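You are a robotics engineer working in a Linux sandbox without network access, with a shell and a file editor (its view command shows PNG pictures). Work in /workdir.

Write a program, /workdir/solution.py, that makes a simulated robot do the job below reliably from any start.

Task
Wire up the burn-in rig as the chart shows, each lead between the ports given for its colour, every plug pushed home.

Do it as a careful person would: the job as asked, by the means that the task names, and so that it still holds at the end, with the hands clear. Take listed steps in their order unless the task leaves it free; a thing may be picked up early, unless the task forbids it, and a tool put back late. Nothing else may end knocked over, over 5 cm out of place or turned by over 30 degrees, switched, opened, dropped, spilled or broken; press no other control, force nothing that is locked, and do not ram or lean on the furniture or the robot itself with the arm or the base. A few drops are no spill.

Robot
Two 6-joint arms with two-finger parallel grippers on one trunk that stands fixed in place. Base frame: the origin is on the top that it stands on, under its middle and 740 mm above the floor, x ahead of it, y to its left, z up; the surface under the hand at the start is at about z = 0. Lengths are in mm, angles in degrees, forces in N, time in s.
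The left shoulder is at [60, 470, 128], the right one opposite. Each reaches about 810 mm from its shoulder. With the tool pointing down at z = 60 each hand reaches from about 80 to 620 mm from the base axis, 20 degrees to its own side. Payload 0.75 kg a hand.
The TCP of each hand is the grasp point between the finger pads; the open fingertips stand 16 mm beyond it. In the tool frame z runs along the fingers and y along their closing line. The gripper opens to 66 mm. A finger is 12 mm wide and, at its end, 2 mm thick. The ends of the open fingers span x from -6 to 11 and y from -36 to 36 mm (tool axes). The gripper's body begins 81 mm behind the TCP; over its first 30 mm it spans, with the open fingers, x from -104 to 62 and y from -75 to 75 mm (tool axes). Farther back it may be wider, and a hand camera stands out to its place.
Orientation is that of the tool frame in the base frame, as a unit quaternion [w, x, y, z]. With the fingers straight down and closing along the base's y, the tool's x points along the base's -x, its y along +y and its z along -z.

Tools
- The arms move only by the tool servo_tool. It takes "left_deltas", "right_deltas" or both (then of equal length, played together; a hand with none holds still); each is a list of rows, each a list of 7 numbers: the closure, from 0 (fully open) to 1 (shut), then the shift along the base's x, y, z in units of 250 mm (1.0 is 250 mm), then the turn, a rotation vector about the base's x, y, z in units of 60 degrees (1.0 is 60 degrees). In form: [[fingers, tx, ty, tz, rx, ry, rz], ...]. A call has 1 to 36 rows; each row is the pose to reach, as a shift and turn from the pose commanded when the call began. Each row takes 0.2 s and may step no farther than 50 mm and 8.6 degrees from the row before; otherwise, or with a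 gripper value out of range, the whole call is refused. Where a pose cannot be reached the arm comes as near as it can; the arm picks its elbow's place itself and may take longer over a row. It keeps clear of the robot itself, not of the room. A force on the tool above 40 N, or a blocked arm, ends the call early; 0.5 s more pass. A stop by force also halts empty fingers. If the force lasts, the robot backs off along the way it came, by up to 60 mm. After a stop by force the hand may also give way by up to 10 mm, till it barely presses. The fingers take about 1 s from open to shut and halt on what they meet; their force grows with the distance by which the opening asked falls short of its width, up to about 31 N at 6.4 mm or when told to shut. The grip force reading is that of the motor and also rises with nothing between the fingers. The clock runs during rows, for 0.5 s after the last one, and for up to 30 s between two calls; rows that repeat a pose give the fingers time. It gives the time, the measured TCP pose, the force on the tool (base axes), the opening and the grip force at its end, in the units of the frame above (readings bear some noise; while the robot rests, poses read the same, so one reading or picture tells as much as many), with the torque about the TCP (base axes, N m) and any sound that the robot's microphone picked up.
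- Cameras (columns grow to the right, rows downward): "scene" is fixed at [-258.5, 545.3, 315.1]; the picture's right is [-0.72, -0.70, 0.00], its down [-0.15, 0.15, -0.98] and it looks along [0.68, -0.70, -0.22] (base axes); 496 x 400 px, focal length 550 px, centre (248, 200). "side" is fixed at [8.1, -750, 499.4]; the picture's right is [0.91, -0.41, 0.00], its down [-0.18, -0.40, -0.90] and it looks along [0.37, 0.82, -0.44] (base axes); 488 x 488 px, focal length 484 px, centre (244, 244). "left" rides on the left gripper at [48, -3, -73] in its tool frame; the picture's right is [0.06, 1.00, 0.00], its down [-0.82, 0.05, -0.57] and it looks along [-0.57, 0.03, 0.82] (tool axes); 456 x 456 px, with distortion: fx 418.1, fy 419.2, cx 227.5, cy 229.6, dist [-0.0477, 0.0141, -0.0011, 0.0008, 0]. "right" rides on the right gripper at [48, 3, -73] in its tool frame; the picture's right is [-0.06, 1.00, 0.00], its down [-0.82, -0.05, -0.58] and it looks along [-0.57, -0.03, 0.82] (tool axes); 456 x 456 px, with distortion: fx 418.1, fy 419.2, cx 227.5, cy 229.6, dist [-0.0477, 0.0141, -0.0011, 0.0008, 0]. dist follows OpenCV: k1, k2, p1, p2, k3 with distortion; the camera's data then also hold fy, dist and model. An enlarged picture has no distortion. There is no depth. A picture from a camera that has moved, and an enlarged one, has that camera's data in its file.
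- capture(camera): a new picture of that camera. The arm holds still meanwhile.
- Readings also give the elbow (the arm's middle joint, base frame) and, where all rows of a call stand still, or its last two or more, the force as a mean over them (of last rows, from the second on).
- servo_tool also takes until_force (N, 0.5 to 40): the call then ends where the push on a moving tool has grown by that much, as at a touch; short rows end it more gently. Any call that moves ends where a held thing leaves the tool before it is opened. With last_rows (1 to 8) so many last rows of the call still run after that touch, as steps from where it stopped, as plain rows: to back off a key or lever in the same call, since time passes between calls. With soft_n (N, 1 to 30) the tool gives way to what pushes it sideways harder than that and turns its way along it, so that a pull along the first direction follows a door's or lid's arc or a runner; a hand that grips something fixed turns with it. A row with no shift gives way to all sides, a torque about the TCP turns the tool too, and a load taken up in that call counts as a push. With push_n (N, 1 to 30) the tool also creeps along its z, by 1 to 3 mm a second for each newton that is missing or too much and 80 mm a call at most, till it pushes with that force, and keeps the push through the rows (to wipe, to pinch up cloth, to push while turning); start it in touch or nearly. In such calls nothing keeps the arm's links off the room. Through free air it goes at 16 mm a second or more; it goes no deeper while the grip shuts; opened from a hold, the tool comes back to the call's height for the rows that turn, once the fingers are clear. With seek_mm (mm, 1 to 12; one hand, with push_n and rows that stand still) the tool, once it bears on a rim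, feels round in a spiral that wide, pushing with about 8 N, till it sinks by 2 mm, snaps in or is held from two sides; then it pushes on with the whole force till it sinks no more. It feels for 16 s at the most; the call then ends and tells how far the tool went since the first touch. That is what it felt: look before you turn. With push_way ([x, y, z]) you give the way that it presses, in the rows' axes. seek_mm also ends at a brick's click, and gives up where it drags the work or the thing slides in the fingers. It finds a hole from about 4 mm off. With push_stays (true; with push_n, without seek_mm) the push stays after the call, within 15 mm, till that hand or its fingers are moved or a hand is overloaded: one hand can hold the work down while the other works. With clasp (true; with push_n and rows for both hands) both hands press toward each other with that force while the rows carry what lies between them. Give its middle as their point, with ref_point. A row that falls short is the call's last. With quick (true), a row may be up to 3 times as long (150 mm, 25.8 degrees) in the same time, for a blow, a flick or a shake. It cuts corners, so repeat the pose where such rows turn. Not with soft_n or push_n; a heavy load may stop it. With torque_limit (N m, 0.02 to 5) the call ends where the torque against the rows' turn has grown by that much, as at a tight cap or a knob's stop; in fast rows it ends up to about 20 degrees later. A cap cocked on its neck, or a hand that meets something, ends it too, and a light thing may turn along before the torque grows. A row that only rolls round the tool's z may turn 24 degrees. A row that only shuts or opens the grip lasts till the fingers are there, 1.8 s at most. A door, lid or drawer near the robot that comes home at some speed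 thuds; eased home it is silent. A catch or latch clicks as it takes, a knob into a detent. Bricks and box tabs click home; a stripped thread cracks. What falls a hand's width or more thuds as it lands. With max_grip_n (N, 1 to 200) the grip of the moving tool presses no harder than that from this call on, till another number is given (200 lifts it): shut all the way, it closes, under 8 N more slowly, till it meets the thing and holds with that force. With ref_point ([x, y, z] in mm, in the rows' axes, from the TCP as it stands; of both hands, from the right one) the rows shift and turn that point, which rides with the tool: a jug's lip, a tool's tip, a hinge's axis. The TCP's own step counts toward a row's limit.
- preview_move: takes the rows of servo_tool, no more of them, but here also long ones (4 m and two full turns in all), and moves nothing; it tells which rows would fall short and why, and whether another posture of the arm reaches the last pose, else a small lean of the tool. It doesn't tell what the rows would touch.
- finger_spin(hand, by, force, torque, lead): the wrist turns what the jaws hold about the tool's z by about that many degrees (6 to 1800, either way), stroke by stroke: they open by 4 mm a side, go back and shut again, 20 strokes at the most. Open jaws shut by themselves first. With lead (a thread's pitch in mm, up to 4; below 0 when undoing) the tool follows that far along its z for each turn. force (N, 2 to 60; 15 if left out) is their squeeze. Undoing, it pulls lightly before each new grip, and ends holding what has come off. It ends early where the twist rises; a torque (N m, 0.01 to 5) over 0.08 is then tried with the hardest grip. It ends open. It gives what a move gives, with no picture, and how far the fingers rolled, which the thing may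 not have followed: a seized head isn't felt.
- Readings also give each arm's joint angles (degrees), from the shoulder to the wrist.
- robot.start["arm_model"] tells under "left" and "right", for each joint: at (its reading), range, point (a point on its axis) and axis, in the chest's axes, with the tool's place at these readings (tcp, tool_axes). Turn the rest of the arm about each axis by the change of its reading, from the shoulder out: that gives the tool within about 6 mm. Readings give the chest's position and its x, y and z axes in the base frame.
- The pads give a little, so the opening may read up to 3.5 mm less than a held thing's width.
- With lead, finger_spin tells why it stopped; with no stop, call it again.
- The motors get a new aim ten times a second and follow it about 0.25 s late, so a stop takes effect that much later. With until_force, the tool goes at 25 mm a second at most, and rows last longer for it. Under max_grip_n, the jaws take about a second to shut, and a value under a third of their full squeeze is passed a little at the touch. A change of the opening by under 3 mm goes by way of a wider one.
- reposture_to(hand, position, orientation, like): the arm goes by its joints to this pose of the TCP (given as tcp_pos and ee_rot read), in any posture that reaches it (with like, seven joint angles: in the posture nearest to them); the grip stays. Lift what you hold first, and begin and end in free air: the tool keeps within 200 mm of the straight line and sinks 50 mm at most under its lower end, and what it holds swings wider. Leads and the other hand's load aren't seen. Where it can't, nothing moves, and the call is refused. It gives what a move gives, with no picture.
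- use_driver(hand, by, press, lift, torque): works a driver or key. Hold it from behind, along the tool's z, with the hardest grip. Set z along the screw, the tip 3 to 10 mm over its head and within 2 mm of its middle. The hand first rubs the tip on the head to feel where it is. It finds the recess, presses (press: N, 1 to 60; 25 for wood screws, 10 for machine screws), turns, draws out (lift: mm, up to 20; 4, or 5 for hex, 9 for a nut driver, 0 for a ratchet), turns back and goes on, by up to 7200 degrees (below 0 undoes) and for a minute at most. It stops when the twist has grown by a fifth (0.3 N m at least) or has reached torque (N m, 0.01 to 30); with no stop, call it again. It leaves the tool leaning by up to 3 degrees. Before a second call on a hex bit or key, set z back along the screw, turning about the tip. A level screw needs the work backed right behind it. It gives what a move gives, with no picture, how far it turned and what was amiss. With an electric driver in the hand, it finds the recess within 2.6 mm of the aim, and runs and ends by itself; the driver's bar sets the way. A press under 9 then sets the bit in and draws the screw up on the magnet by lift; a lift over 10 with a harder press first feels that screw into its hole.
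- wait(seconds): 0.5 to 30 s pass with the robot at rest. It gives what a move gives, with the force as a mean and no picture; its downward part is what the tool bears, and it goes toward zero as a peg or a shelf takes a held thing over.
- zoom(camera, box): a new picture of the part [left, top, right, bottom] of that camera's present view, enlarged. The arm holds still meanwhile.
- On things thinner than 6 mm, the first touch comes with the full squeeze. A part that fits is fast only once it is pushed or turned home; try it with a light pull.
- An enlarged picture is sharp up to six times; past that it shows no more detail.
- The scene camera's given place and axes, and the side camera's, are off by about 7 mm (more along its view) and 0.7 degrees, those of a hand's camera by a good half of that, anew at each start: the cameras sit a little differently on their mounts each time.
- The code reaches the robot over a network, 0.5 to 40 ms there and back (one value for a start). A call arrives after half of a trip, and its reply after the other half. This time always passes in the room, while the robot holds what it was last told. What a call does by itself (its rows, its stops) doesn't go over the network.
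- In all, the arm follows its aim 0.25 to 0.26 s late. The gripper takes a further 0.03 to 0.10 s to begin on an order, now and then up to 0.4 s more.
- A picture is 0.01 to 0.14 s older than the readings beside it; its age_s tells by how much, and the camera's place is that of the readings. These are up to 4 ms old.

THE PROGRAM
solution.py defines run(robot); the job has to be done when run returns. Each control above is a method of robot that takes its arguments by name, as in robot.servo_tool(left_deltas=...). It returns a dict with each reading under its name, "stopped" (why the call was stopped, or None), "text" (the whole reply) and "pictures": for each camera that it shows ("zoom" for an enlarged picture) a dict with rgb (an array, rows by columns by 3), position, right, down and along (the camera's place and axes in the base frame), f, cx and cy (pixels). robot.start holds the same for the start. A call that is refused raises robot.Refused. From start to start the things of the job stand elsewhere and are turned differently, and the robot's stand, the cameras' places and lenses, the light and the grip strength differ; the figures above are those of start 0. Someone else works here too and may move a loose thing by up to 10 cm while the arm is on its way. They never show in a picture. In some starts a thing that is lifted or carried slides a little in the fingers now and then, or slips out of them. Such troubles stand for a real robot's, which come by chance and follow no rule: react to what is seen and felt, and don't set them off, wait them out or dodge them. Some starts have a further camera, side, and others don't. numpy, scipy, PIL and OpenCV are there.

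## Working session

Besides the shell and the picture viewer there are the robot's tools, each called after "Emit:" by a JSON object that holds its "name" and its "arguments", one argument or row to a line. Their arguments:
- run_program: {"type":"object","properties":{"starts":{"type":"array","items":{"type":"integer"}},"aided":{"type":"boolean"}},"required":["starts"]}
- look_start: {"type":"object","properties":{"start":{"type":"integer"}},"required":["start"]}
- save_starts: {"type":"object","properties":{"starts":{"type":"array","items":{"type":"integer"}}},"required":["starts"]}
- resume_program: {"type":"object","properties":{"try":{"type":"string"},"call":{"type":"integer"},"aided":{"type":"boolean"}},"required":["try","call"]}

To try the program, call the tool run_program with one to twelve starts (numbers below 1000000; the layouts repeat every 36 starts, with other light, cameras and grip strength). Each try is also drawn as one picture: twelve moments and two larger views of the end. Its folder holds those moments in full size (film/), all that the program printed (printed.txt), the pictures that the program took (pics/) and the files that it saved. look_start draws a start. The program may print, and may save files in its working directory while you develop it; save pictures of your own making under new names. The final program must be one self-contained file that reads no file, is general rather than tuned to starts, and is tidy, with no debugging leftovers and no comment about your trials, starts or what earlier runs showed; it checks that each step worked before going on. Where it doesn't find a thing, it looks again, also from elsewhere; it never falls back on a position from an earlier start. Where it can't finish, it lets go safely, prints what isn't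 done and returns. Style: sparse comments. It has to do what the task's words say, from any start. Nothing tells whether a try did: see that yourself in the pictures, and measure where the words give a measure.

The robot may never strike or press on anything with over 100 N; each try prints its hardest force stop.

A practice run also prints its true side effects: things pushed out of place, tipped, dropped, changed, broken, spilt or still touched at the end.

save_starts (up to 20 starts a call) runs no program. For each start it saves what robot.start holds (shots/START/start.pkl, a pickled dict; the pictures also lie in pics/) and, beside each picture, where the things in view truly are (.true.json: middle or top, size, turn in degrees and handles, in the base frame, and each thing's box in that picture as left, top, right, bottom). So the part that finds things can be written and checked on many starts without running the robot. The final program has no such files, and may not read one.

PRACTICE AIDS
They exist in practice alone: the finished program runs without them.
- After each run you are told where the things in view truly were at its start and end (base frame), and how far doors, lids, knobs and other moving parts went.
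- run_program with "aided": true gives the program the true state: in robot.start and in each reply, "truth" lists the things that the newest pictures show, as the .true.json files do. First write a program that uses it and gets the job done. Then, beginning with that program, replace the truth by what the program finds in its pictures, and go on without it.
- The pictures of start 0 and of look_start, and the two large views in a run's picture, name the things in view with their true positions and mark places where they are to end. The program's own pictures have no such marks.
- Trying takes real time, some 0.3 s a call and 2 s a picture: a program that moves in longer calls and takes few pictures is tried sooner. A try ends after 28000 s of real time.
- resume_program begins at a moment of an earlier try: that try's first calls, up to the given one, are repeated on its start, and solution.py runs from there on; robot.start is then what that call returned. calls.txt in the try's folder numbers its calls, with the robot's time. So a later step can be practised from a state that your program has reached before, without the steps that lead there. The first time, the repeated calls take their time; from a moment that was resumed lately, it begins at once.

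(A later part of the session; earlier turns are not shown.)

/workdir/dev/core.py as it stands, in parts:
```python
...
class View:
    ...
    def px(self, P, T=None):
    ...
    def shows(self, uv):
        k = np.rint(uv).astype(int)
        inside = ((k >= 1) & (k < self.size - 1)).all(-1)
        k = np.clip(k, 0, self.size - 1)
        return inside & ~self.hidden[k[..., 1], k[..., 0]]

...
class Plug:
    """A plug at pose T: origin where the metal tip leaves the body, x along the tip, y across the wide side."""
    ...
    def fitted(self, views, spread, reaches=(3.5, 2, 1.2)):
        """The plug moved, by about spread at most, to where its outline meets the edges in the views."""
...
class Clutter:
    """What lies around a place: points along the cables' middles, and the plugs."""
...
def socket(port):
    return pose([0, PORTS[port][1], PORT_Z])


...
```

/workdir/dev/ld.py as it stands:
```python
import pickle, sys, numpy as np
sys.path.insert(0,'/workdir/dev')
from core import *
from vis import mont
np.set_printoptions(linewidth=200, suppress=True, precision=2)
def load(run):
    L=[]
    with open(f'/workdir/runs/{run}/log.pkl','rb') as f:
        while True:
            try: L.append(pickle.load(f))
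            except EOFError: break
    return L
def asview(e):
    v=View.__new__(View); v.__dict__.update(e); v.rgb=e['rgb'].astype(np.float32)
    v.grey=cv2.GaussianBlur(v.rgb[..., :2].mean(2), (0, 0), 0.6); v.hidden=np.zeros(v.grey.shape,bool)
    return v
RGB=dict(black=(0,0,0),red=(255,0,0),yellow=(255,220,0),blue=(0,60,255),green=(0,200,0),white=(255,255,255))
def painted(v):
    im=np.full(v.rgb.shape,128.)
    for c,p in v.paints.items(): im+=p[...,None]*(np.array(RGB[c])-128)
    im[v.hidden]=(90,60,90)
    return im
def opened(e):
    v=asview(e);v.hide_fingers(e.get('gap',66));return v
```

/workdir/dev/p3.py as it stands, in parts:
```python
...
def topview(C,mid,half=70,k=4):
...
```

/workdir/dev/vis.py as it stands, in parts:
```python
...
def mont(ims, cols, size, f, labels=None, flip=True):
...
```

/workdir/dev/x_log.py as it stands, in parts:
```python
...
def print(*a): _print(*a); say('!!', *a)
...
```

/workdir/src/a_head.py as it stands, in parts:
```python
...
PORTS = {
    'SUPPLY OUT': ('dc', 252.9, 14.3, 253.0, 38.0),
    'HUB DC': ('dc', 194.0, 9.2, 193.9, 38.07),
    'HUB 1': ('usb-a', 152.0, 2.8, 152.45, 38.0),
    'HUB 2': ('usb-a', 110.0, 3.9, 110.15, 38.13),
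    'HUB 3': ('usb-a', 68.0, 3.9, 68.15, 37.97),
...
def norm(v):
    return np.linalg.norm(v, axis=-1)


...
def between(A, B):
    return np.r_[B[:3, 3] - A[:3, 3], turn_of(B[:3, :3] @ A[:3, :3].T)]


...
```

View /workdir/start0/pics/000_side.png

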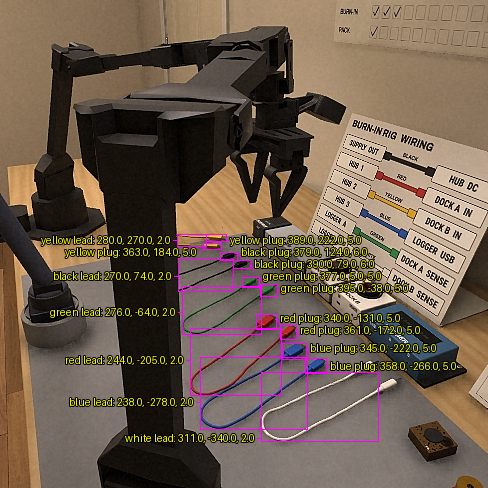

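```bash
cd /workdir; cat runs/011_start2/say.txt | grep -v '  press\|in hand' | cut -c1-200 | tail -32; grep -n '  down' runs/011_start2/say.txt | sed -n '18,32p'; cat dev/p1.py dev/p2.py dev/p3.py dev/vis.py; ls runs/011_start2 runs/011_start2/film
```

```text
[1193s v159] DEAL left red usb-a [-85.6 -54.2   5.2] yaw -68 roll -2 pitch 0 m 0.75 f 0.90 HUB 1 real 1670
[1201s v162]   seen red usb-a [-85.8 -54.3   4.9] yaw -68 roll -3 pitch 1 m 0.74 f 0.90 [160, 161, 162]
[1201s v162]   FREE tilt 25 yaw -68 low 0.8 gap 29 cost 5.8 harm 5.8 ('yellow', array([-88.9, -35.7,  17.8]))
[1207s v162]   descend tilt 15 yaw -55 low 13.4 gap 14 cost 0.8 harm 0.0 None
[1211s v162]   down [ 0.5  0.1 -1.6  0.2  0.3 -0.1] [-2.8  7.8 -0.9]
[1212s v162]   grip 2.2 30.2 low 8.1
[1218s v162] DEAL left red usb-a [-85.8 -54.3   4.9] yaw -68 roll -3 pitch 1 m 0.74 f 0.90 HUB 1 real 1718
[1226s v165]   seen red usb-a [-84.5 -54.7   5.3] yaw -72 roll -2 pitch 0 m 0.80 f 0.92 [163, 164, 165]
[1231s v166]   descend tilt 25 yaw -72 low 4.1 gap 23.5 cost 2.7 harm 0.8 ('yellow', array([-77.1, -37.7,  19.8]))
[1235s v166]   down [ 2.5 -0.3  4.1 -0.6 -0.2  0.3] [-1.9  6.   1.7]
[1236s v166]   grip 0.0 22.6 low 8.5
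[1236s v166] !! red plug for HUB 1: the fingers closed to 0.0 mm on a plug 17 mm wide
[1239s v166] DEAL left red usb-a [-84.5 -54.7   5.3] yaw -72 roll -2 pitch 0 m 0.80 f 0.92 HUB 1 real 1767
[1248s v169]   seen red usb-a [-88.8 -63.4   5.2] yaw -72 roll -0 pitch -0 m 0.72 f 0.95 [167, 168, 169]
[1248s v169]   FREE tilt 25 yaw -72 low 0.8 gap 29 cost 5.8 harm 5.8 ('blue', array([-102.4,  -61. ,    7.8]))
[1252s v169]   descend tilt 15 yaw -72 low -0.1 gap 9 cost 1.7 harm 0.8 None
[1255s v169]   down [-0.5  0.4  0.6 -0.3  0.1  0.1] [-3.3  5.9  0.2]
[1256s v169]   grip 0.0 23.7 low 0.9
[1260s v169] DEAL left red usb-a [-88.8 -63.4   5.2] yaw -72 roll -0 pitch -0 m 0.72 f 0.95 HUB 1 real 1804
[1268s v172]   seen red usb-a [-88.1 -64.3   4.9] yaw -70 roll 1 pitch 0 m 0.72 f 0.98 [170, 171, 172]
[1268s v172]   FREE tilt 25 yaw -70 low 0.8 gap 29 cost 5.8 harm 5.8 ('blue', array([-102.6,  -57.7,    7.8]))
[1274s v172]   descend tilt 28 yaw -62 low 2.2 gap 14 cost 1.5 harm 0.0 None
[1276s v172]   down [-0.5 -0.4  0.4  0.1  0.   0. ] [-2.5  5.4  0.9]
[1277s v172]   grip 2.0 30.2 low 3.2
[1283s v172] DEAL left red usb-a [-88.1 -64.3   4.9] yaw -70 roll 1 pitch 0 m 0.72 f 0.98 HUB 1 real 1853
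[1290s v175]   seen red usb-a [-86.  -64.4   4.5] yaw -71 roll 0 pitch 0 m 0.76 f 0.98 [173, 174, 175]
[1295s v176]   descend tilt 25 yaw -71 low 0.8 gap 27 cost 1.2 harm 0.8 ('yellow', array([-76.1, -47.7,  16.8]))
[1301s v176]   down [ 0.7 -1.6  3.  -0.3 -0.  -0.2] [0.2 0.4 0.8]
[1302s v176]   grip 15.7 30.6 low 3.7
[1321s v177]   text None ['heard: snap']
[1326s v177]   SEATED HUB 1 12
[1329s v177] END real 1961
196:[845s v112]   down [ 0.7 -1.7  0.7 -0.3 -0.1  0.1] [-0.1  0.8  1.1]
201:[872s v116]   down [ 0.   0.2  0.1 -0.2 -0.2 -0.1] [-0.4  1.4  1.2]
214:[918s v120]   down [ 0.9  0.8 -0.   0.1  0.2 -0.1] [-3.   7.2 -0.2]
220:[939s v123]   down [-0.2 -1.6  0.1  0.1  0.  -0.2] [-2.1  4.1 -0.1]
226:[960s v126]   down [-0.   0.3  1.3 -0.1  0.1 -0.3] [-3.2  7.  -0.7]
232:[980s v129]   down [-0.9  0.3  1.1 -0.1  0.  -0.2] [-2.9  6.4 -0.1]
238:[999s v132]   down [-0.   0.1  1.  -0.2 -0.1 -0.1] [-2.8  6.6  0.2]
244:[1020s v135]   down [ 0.6  0.6 -0.3 -0.1  0.2  0.1] [-3.3  4.9  0.2]
250:[1042s v138]   down [ 0.8 -1.1  1.  -0.2 -0.1  0.2] [0.4 0.  0.8]
256:[1062s v141]   down [ 1.2  0.5 -1.4  0.2  0.1  0.4] [-4.5  6.6 -1.2]
262:[1083s v144]   down [-0.  -1.4  0.8 -0.3  0.   0. ] [-3.4  7.9 -1. ]
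268:[1106s v147]   down [-0.7 -1.4  2.  -0.2 -0.4 -0. ] [-2.9  5.2 -0.5]
274:[1126s v150]   down [-0.3 -0.8 -0.  -0.1  0.   0. ] [-3.1  7.3  0.2]
280:[1146s v153]   down [-0.3 -0.9 -0.4 -0.4 -0.   0.1] [-3.2  7.2 -0.7]
286:[1167s v156]   down [ 0.5 -1.1 -0.   0.3  0.1 -0. ] [-3.1  6.7 -1.2]
import sys,time; sys.path.insert(0,'/workdir/dev')
from ld import *
def show(p): return f"{p.colour} {p.kind} {p.middle.round(1)} yaw {p.yaw:.1f} roll {np.degrees(np.arctan2(p.T[2,1],p.T[2,2])):.0f} pitch {np.degrees(np.arcsin(p.T[2,0])):.0f} m {p.match:.2f} f {p.fill:.2f} s {getattr(p,'score',0):.2f}"
if __name__=='__main__':
  for s in map(int,sys.argv[1:]):
    L=load(f'009_start{s}')
    V=[opened(e) for e in L if e['tag']=='survey']
    t=time.time()
    for c in CHART:
        for p in find_plugs(V,c,[-150,0],480): print(s,show(p))
    print(time.time()-t)
from p1 import *
from collections import defaultdict
def draw(v,p,im=None,col=(255,0,255)):
    im=v.rgb.copy() if im is None else im
    P,N=p.outline(carry(inverse(p.T),v.T[:3,3]),1.2)
    for q in v.px(carry(p.T,P)): cv2.circle(im,tuple(np.rint(q).astype(int)),1 if v.f[0]>600 else 0,col,-1)
    return im
def groups(s):
    G=defaultdict(list)
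    for e in load(f'009_start{s}'):
        if e['tag']=='near': G[(e['side'],*e['p'])].append(e)
    return G
if __name__=='__main__':
  for s in map(int,sys.argv[1:]):
    for k,E in groups(s).items():
        V=[opened(e) for e in E][:3];mid=carry(E[0]['base'],k[1:])-8*X
        t=time.time()
        print(s,k,len(V),[show(p) for c in CHART for p in find_plugs(V,c,mid,20)],round(time.time()-t,1))
from p2 import *
def topview(C,mid,half=70,k=4):
    im=np.full((2*half*k,2*half*k,3),110,np.uint8);side=im.copy()
    for im_,f in ((im,0),(side,1)):
        def at(p): return (int((mid[1]+half-p[1])*k),int((mid[0]+half-p[0])*k))
        for p in C.plugs:
            cv2.fillConvexPoly(im_,cv2.convexHull(np.array([at(q) for q in p.skin])),tuple(int(x*.6+50) for x in RGB[p.colour]))
        for i in np.argsort(C.points[:,2]):
            p=C.points[i]
            col=RGB[C.colours[i]] if not f else tuple(int(x) for x in cv2.applyColorMap(np.uint8([[min(255,p[2]*14)]]),cv2.COLORMAP_JET)[0,0,::-1])
            cv2.circle(im_,at(p),2,col,-1)
    return [im[::-1,::-1],side[::-1,::-1]]
if __name__=='__main__':
  ims=[]
  for s,i in ((8,4),(16,1),(16,5),(30,1),(2,3)):
    k,E=list(groups(s).items())[i]
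    V=[opened(e) for e in E][:3];mid=carry(E[0]['base'],k[1:])-8*X
    P=[p for c in CHART for p in find_plugs(V,c,mid,70)]
    t=time.time();C=Clutter(V,mid,P);print(time.time()-t,len(C.points),len(V))
    ims+=[v.rgb for v in (V*2)[:3]]+topview(C,mid)
  mont(ims,5,300,'z1')
import numpy as np, cv2
def mont(ims, cols, size, f, labels=None, flip=True):
    T=[]
    for i,im in enumerate(ims):
        if im.ndim==2: im=np.dstack([im]*3)
        im=np.clip(im,0,255).astype(np.uint8)
        if flip: im=im[::-1,::-1]
        im=np.ascontiguousarray(im[:,:,::-1])
        if size:
            sz=size if isinstance(size,tuple) else (size,size)
            im=cv2.resize(im,sz,interpolation=cv2.INTER_AREA if sz[1]<im.shape[0] else cv2.INTER_CUBIC)
        cv2.putText(im,str(labels[i] if labels is not None else i),(2,12),0,0.45,(0,255,255),1);T.append(im)
    while len(T)%cols: T.append(T[0]*0)
    cv2.imwrite('/workdir/v/'+f+'.png',np.vstack([np.hstack(T[i:i+cols]) for i in range(0,len(T),cols)]))
runs/011_start2:
calls.txt
film
film.png
log.pkl
pics
printed.txt
say.txt
solution.py

runs/011_start2/film:
00_0s.png
01_61s.png
02_103s.png
03_151s.png
04_217s.png
05_313s.png
06_435s.png
07_604s.png
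08_837s.png
09_978s.png
10_1144s.png
11_1329s.png
```

```bash
cd /workdir; cat > dev/sv.py <<'E'
import sys
from ld import *
run=sys.argv[1]; ns=[int(a) for a in sys.argv[2:]]
L={e['n']:e for e in load(run) if e['tag']=='view'}
ims=[]
for n in ns:
    im=L[n]['rgb'].copy(); cv2.putText(im,str(n),(4,18),0,0.6,(255,255,0),2); ims.append(im)
mont(ims,'sv',3)
E
cd dev; python3 sv.py 011_start2 124 125 126 166 167 169
```

```text
Traceback (most recent call last):
  File "/workdir/dev/sv.py", line 8, in <module>
    mont(ims,'sv',3)
    ~~~~^^^^^^^^^^^^
TypeError: mont() missing 1 required positional argument: 'f'
```

```bash
cd /workdir; cat > dev/sv.py <<'E'
import sys
from p3 import *
run=sys.argv[1]
A=load(run)
L={e['n']:e for e in A if e['tag']=='view'}
C={e['n']:e for e in A if e['tag']=='clutter'}
ims=[];lab=[]
for a in sys.argv[2:]:
    if a[0]=='c':
        e=C[int(a[1:])]; c=Clutter.__new__(Clutter); c.points,c.colours=e['points'],e['colours']; c.plugs=[Plug(*p) for p in e['plugs']]
        ims+=[L[n]['rgb'] for n in e['views']][:3]+topview(c,c.plugs[e['target']].middle); lab+=e['views'][:3]+['','']
    else: ims.append(L[int(a)]['rgb']); lab.append(a)
cols=5 if any(a[0]=='c' for a in sys.argv[2:]) else min(4,len(ims))
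mont(ims,cols,380 if cols==5 else 456,'sv',lab)
E
cd dev; python3 sv.py 011_start2 c126 c169 c53
```

```text
(no output)
```

View /workdir/v/sv.png

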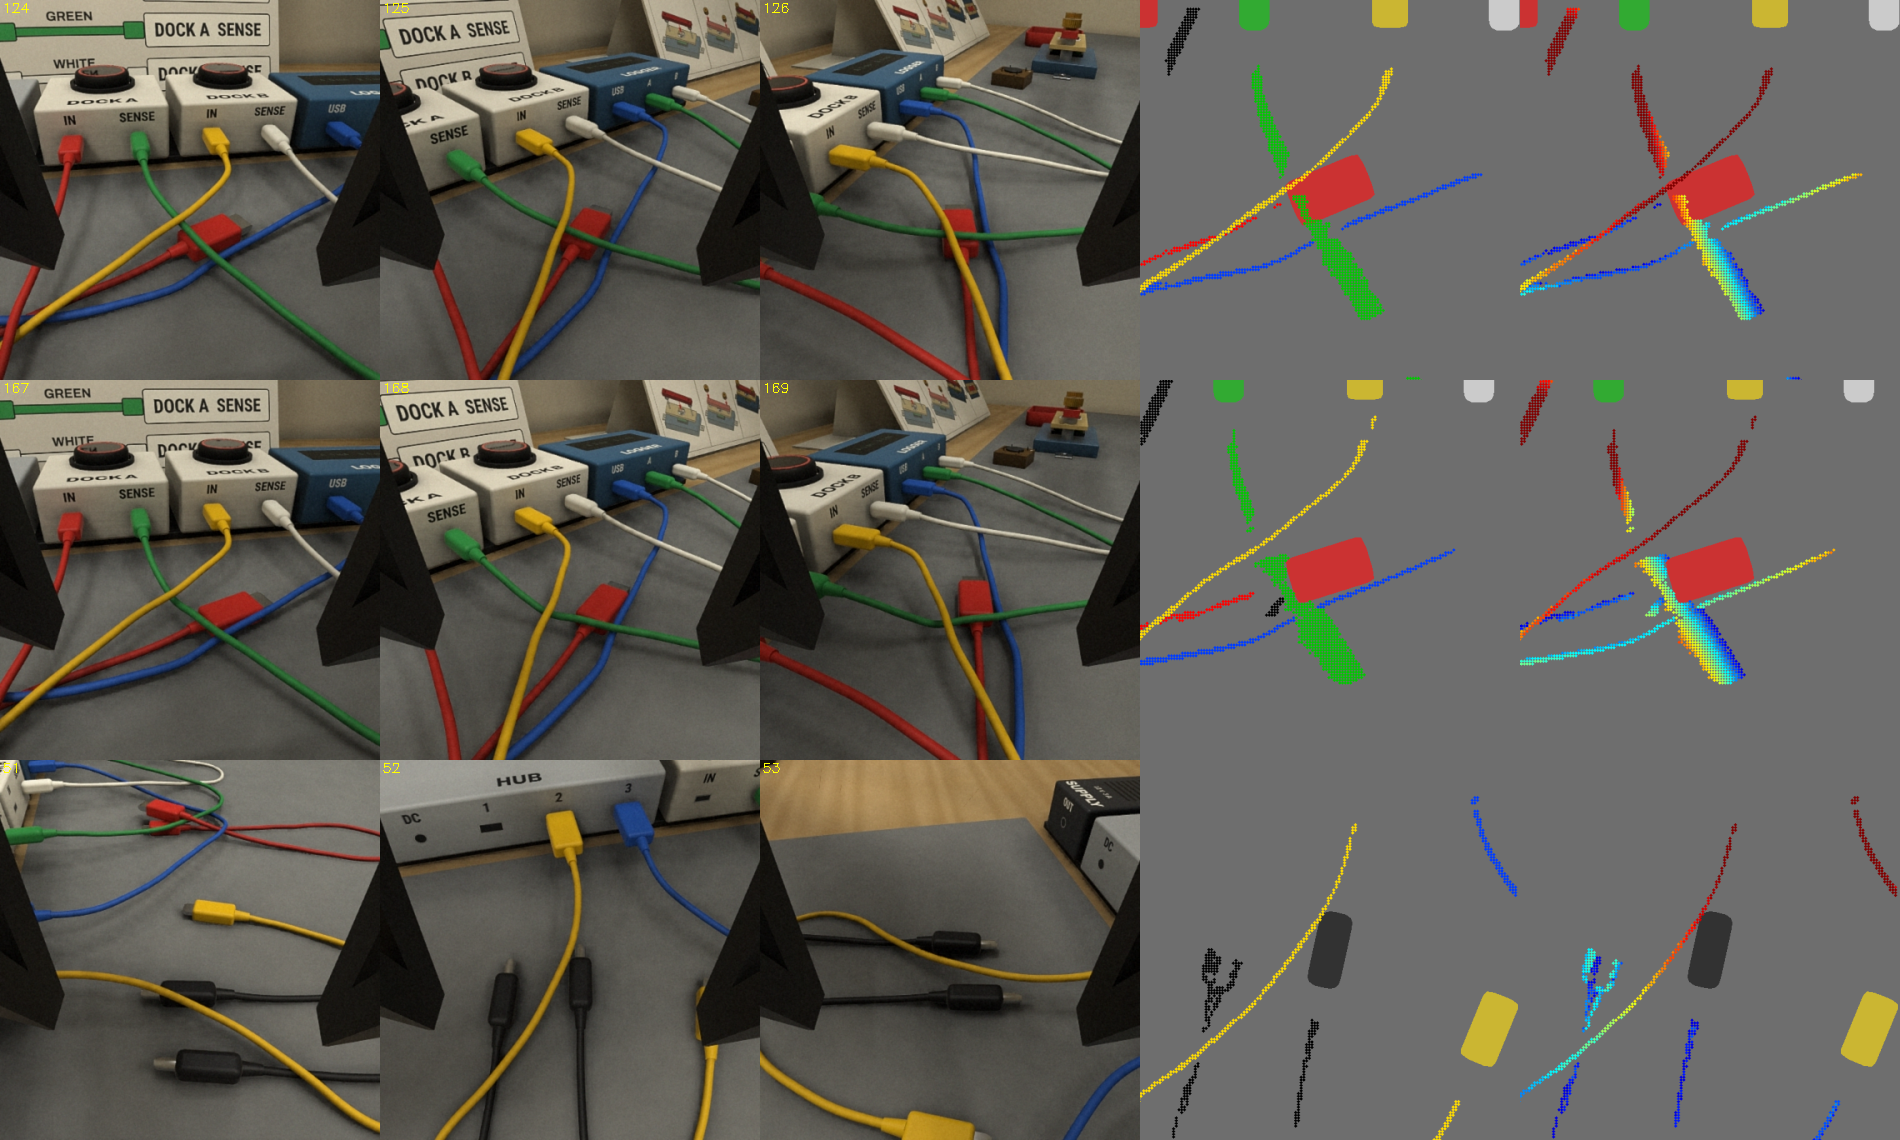

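```bash
cd /workdir/dev; cat > q1.py <<'E'
from p3 import *
run,port,colour=sys.argv[1:4]
A=load(run)
for e in A:
    if e['tag']!='view': continue
    v=opened(e); p=Plug(colour,PORTS[port][0],socket(port))
    if not v.shows(v.px(p.skin)).all(): continue
    q=p.fitted([v],[3,1,1,2,5,5])
    if q.match>0.5: print(e['n'],e['side'],int(norm(v.T[:3,3]-p.middle)),between(p.T,q.T).round(1),round(q.match,2),round(q.fill,2))
E
python3 q1.py 011_start2 'HUB 3' blue | awk 'NR%2==0'; echo; python3 q1.py 011_start0 'DOCK A IN' red | awk 'NR%2==0'; python3 sv.py 011_start2 0 2 3 4 5 6 117 177
```

```text
26 right 385 [ 0.1 -0.3  0.9 -2.1 -0.2 -2.8] 0.95 1.0
41 right 196 [ 0.4  0.5 -0.2 -1.4 -0.2 -0.2] 0.98 1.0
46 left 325 [ 0.7 -0.2  0.1  1.3  0.1  0.4] 0.99 1.0
58 left 238 [ 0.6 -0.4  0.2 -0.   0.5 -0.2] 0.93 1.0
71 left 224 [-0.1  0.1  0.5 -0.8 -0.5 -0.1] 0.93 1.0
77 right 167 [-0.2  0.2  0.6 -0.4 -0.7  0.6] 0.97 1.0
79 left 195 [-0.8 -0.7 -0.4 -0.1  0.6 -1.6] 0.94 1.0
81 left 192 [-1.2  0.3  0.1  0.3 -0.1 -2.3] 0.96 1.0
87 left 323 [-0.2 -0.  -0.5 -0.1 -1.5 -6.8] 0.94 1.0
91 right 313 [-2.1  1.   2.   0.4 -0.4 -7.7] 0.9 1.0
113 right 357 [-4.  -1.4  1.3  0.7  0.6 -8.4] 0.96 1.0

69 right 208 [ 0.1 -0.2  0.2  0.3 -0.  -0.3] 0.95 1.0
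73 right 181 [ 1.2 -0.   0.1  0.3 -0.7  0.1] 0.93 1.0
76 right 205 [ 0.7 -0.1  0.1 -0.  -1.1 -0.7] 0.97 1.0
88 right 178 [-5.2  1.8 -0.1  0.   8.  -9.7] 0.52 1.0
175 right 235 [-3.5  2.9 -1.8  0.2  7.9 -3. ] 0.58 0.97
191 right 236 [-3.8  2.8 -1.3  0.4  6.2 -3.7] 0.64 0.96
215 right 235 [-3.8  2.7 -1.4  0.4  6.3 -3.7] 0.53 0.96
```

View /workdir/v/sv.png

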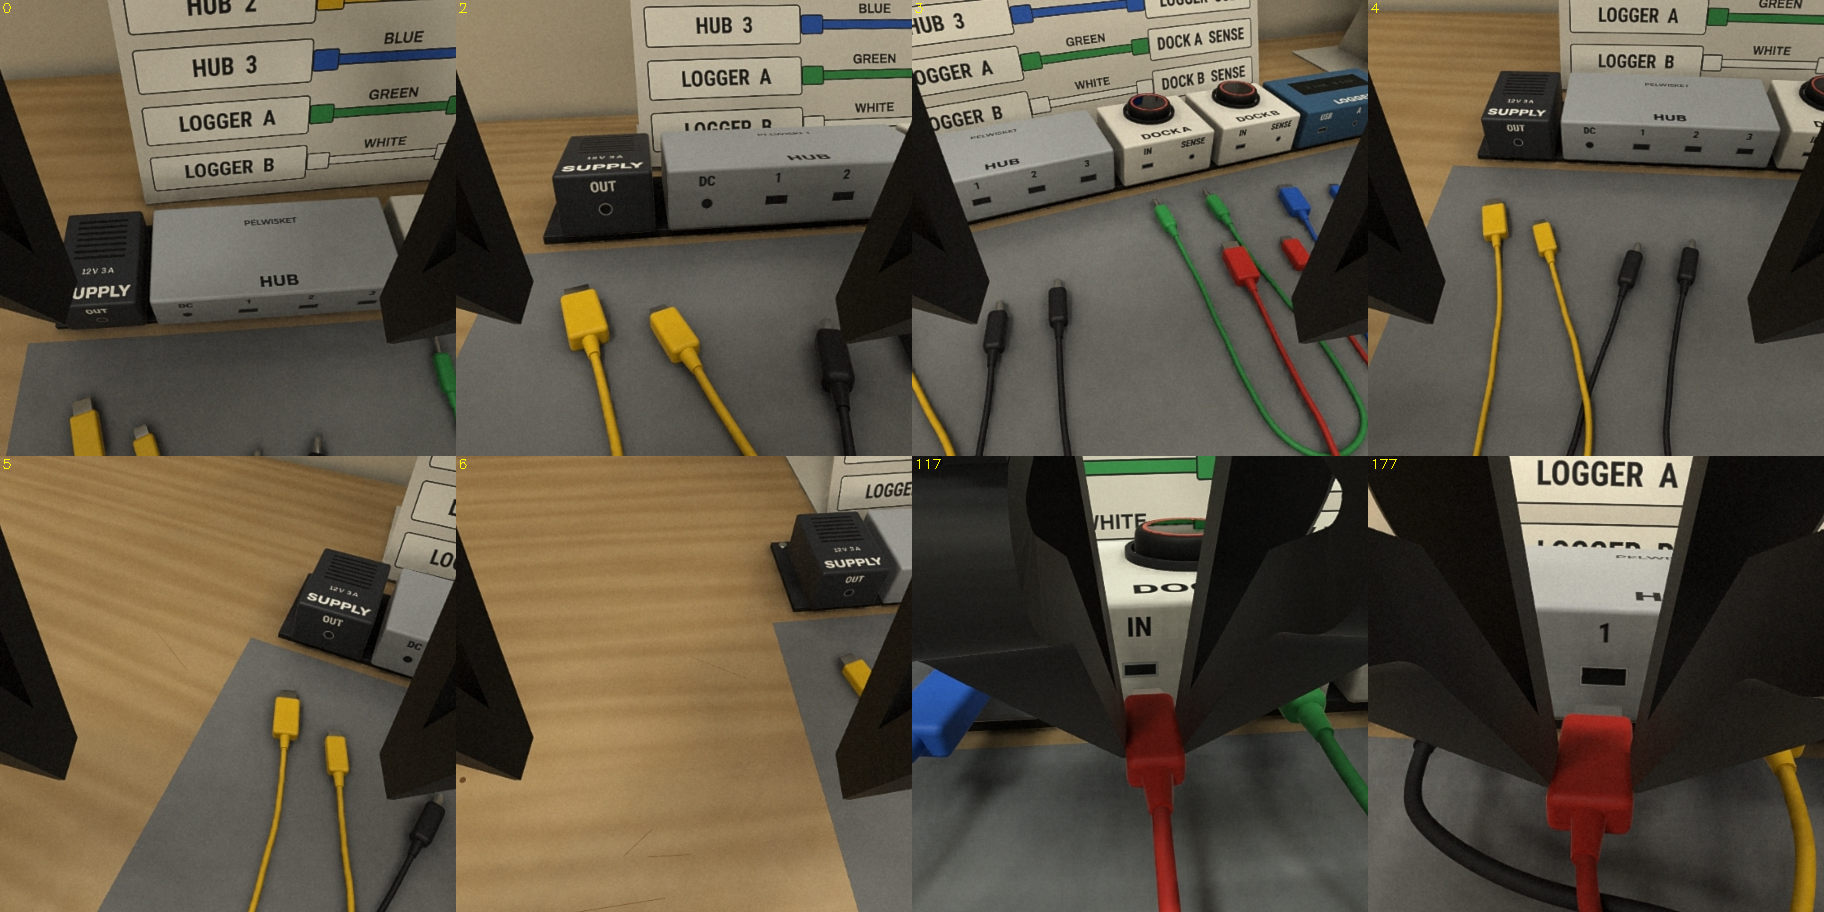

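```bash
cd /workdir/dev; awk '/ v7[3-9]\]| v8[0-9]\]| v9[0-2]\]/' ../runs/011_start0/say.txt | cut -c1-180; echo; awk '/ v7[8-9]\]| v8[0-6]\]/' ../runs/011_start2/say.txt | cut -c1-180; python3 sv.py 011_start2 c78 79 80 81 85 86 c84 87 88 89 90 91; cp ../v/sv.png ../v/sv2.png;  python3 sv.py 011_start0 76 77 78 79 80 81 82 83 84 85 86 88
```

```text
[559s v74]   seen green jack [-47.2  56.3   5.2] yaw 56 roll 2 pitch 1 m 0.92 f 0.95 [72, 73, 74]
[559s v74]   FREE tilt 25 yaw 56 low 0.8 gap 23 cost 5.0 harm 5.0 ('blue', array([-46.3,  66.5,  24.8]))
[563s v74]   descend tilt 3 yaw 49 low -0.3 gap 14 cost 1.4 harm 0.0 None
[567s v74]   down [ 0.7  0.   0.1 -0.  -0.1 -0.1] [ 0.7 -0.8  8.6]
[568s v74]   grip 2.2 30.8 low -0.2
[573s v74] DEAL right green jack [-63.5  19.4   5.2] yaw 56 roll 2 pitch 1 m 0.00 f 0.00 LOGGER A real 760
[584s v77]   seen green jack [-65.5   6.3   4.8] yaw 70 roll 1 pitch 1 m 0.94 f 0.97 [75, 76, 77]
[584s v77]   FREE tilt 25 yaw 70 low 0.8 gap 23 cost 5.0 harm 5.0 ('red', array([-66.8,  18.5,  19.8]))
[590s v77]   descend tilt 3 yaw -11 low 15.7 gap 14 cost 0.1 harm 0.0 None
[594s v77]   down [ 0.8 -0.5 -1.3 -0.  -0.3  0.1] [-0.8 -1.5  0.5]
[595s v77]   grip 1.6 31.2 low 14.2
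[605s v77] DEAL left yellow usb-c [-33.  313.5   4.3] yaw 63 roll 2 pitch -3 m 0.86 f 0.99 DOCK B IN real 798
[614s v80]   seen yellow usb-c [-34.6 311.9   7.7] yaw 62 roll -1 pitch -15 m 0.91 f 1.00 [78, 79, 80]
[618s v81]   descend tilt 25 yaw 62 low 3.5 gap 25 cost 0.0 harm 0.0 None
[621s v81]   down [-0.7 -0.1 -0.2 -0.1  0.3 -0.1] [-0.6 -0.3  1.7]
[622s v81]   grip 12.0 30.8 low 2.2
[623s v81]   LAY [-117.    70.     4.5    0.     0.     0. ]
[636s v81] DEAL right yellow usb-c [-130.    70.     4.5] yaw 0 roll 0 pitch 0 m 0.00 f 0.00 DOCK B IN real 839
[648s v84]   seen yellow usb-c [-119.2   63.7    8.3] yaw -14 roll 62 pitch -10 m 0.78 f 1.00 [82, 83, 84]
[654s v85]   descend tilt 25 yaw -14 low 3.0 gap 19 cost 0.6 harm 0.2 ('red', array([-125. ,   55. ,    3.8]))
[657s v85]   down [ 0.   0.5  1.1  0.1  0.1 -0.1] [-0.   1.3  1.3]
[658s v85]   grip 14.2 31.0 low 3.9
[658s v85] !! yellow plug for DOCK B IN: the fingers closed to 14.2 mm on a plug 9 mm wide
[661s v85] DEAL right green jack [-64.9   6.7   5. ] yaw 70 roll 0 pitch 1 m 0.94 f 1.00 LOGGER A real 868
[669s v88]   seen green jack [-64.8   6.9   4.9] yaw 70 roll -1 pitch 0 m 0.97 f 1.00 [86, 87, 88]
[673s v89]   descend tilt 25 yaw 70 low 0.8 gap 23 cost 0.0 harm 0.0 None
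[678s v89]   down [ 0.7 -0.4  0.6  0.1  0.1 -0. ] [-1.7 -2.9  0.8]
[678s v89]   grip 10.0 30.8 low 1.9
[685s v90]   in hand [ 0.3 -0.  -0.6 -0.  -0.3  0.1] 0.94
[694s v90]   press 3.0 [-6.1  0.1 -0.6 -0.1  0.2 -0.3] [-5.1 -1.6 -0.8]
[695s v90]   press 7.0 [-1.8 -0.3 -0.2  0.1  0.3 -0.1] [-8.3  1.6 -3.5]
[696s v90]   text None ['heard: snap']
[696s v90]   press 11.0 [ 0.5 -0.4 -0.5  0.1  0.6 -0.5] [-21.7  -0.8   1.6]
[698s v90]   press 11.0 [ 0.5 -0.3 -0.9  0.1  0.8 -0.6] [-25.4  -2.    3.7]
[701s v90]   SEATED LOGGER A 11
[701s v90] DEAL right yellow usb-c [-118.3   64.8    7.2] yaw -18 roll -2 pitch 1 m 0.70 f 1.00 DOCK B IN real 939

[600s v78]   seen black dc [-19.8  71.4   5.4] yaw 33 roll 1 pitch 1 m 0.91 f 0.86 [76, 77, 78]
[600s v78]   FREE tilt 25 yaw 33 low 0.8 gap 24 cost 6.5 harm 6.5 ('blue', array([-29.1,  60.4,  19.9]))
[604s v78]   descend tilt 3 yaw 25 low -0.3 gap 14 cost 1.1 harm 0.8 None
[608s v78]   down [-0.3  0.9  1.2  0.1  0.   0. ] [0.4 0.2 3.2]
[608s v78]   grip 1.7 29.9 low -0.4
[618s v78] DEAL left black dc [-77.7  76.5   5.4] yaw 33 roll 1 pitch 1 m 0.00 f 0.00 HUB DC real 842
[628s v81] !! moved in inspect
[628s v81] DEAL left black dc [-30.2  25.7   5.3] yaw 3 roll -1 pitch -1 m 0.98 f 0.97 HUB DC real 854
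[639s v84]   seen black dc [-30.2  25.7   5.2] yaw 2 roll -3 pitch -1 m 0.96 f 0.96 [82, 83, 84]
[642s v85]   descend tilt 25 yaw 2 low 0.8 gap 24 cost 0.0 harm 0.0 None
[651s v85]   down [-0.9 -0.4  1.7 -0.4 -0.   0.2] [-1.9  5.8  0.8]
[652s v85]   grip 10.9 30.0 low 2.6
[658s v86]   in hand [ 1.3 -0.   2.4  0.  -5.4 -0. ] 0.8
[662s v86]   press 3.0 [-5.7 -0.  -0.  -0.   0.4  0. ] [-7.2  2.7  0.2]
[664s v86]   press 7.0 [-3.5 -0.1 -0.3 -0.3  0.4 -0. ] [-10.7   1.6   0.2]
[665s v86]   text None ['heard: snap']
[665s v86]   press 11.0 [ 1.   0.7  1.  -0.6  0.5  0.5] [-18.4   0.3   2.6]
[666s v86]   press 11.0 [ 1.2  0.4 -0.1 -0.4  0.7  0.6] [-20.4   3.7   3.1]
[670s v86]   SEATED HUB DC 10
```

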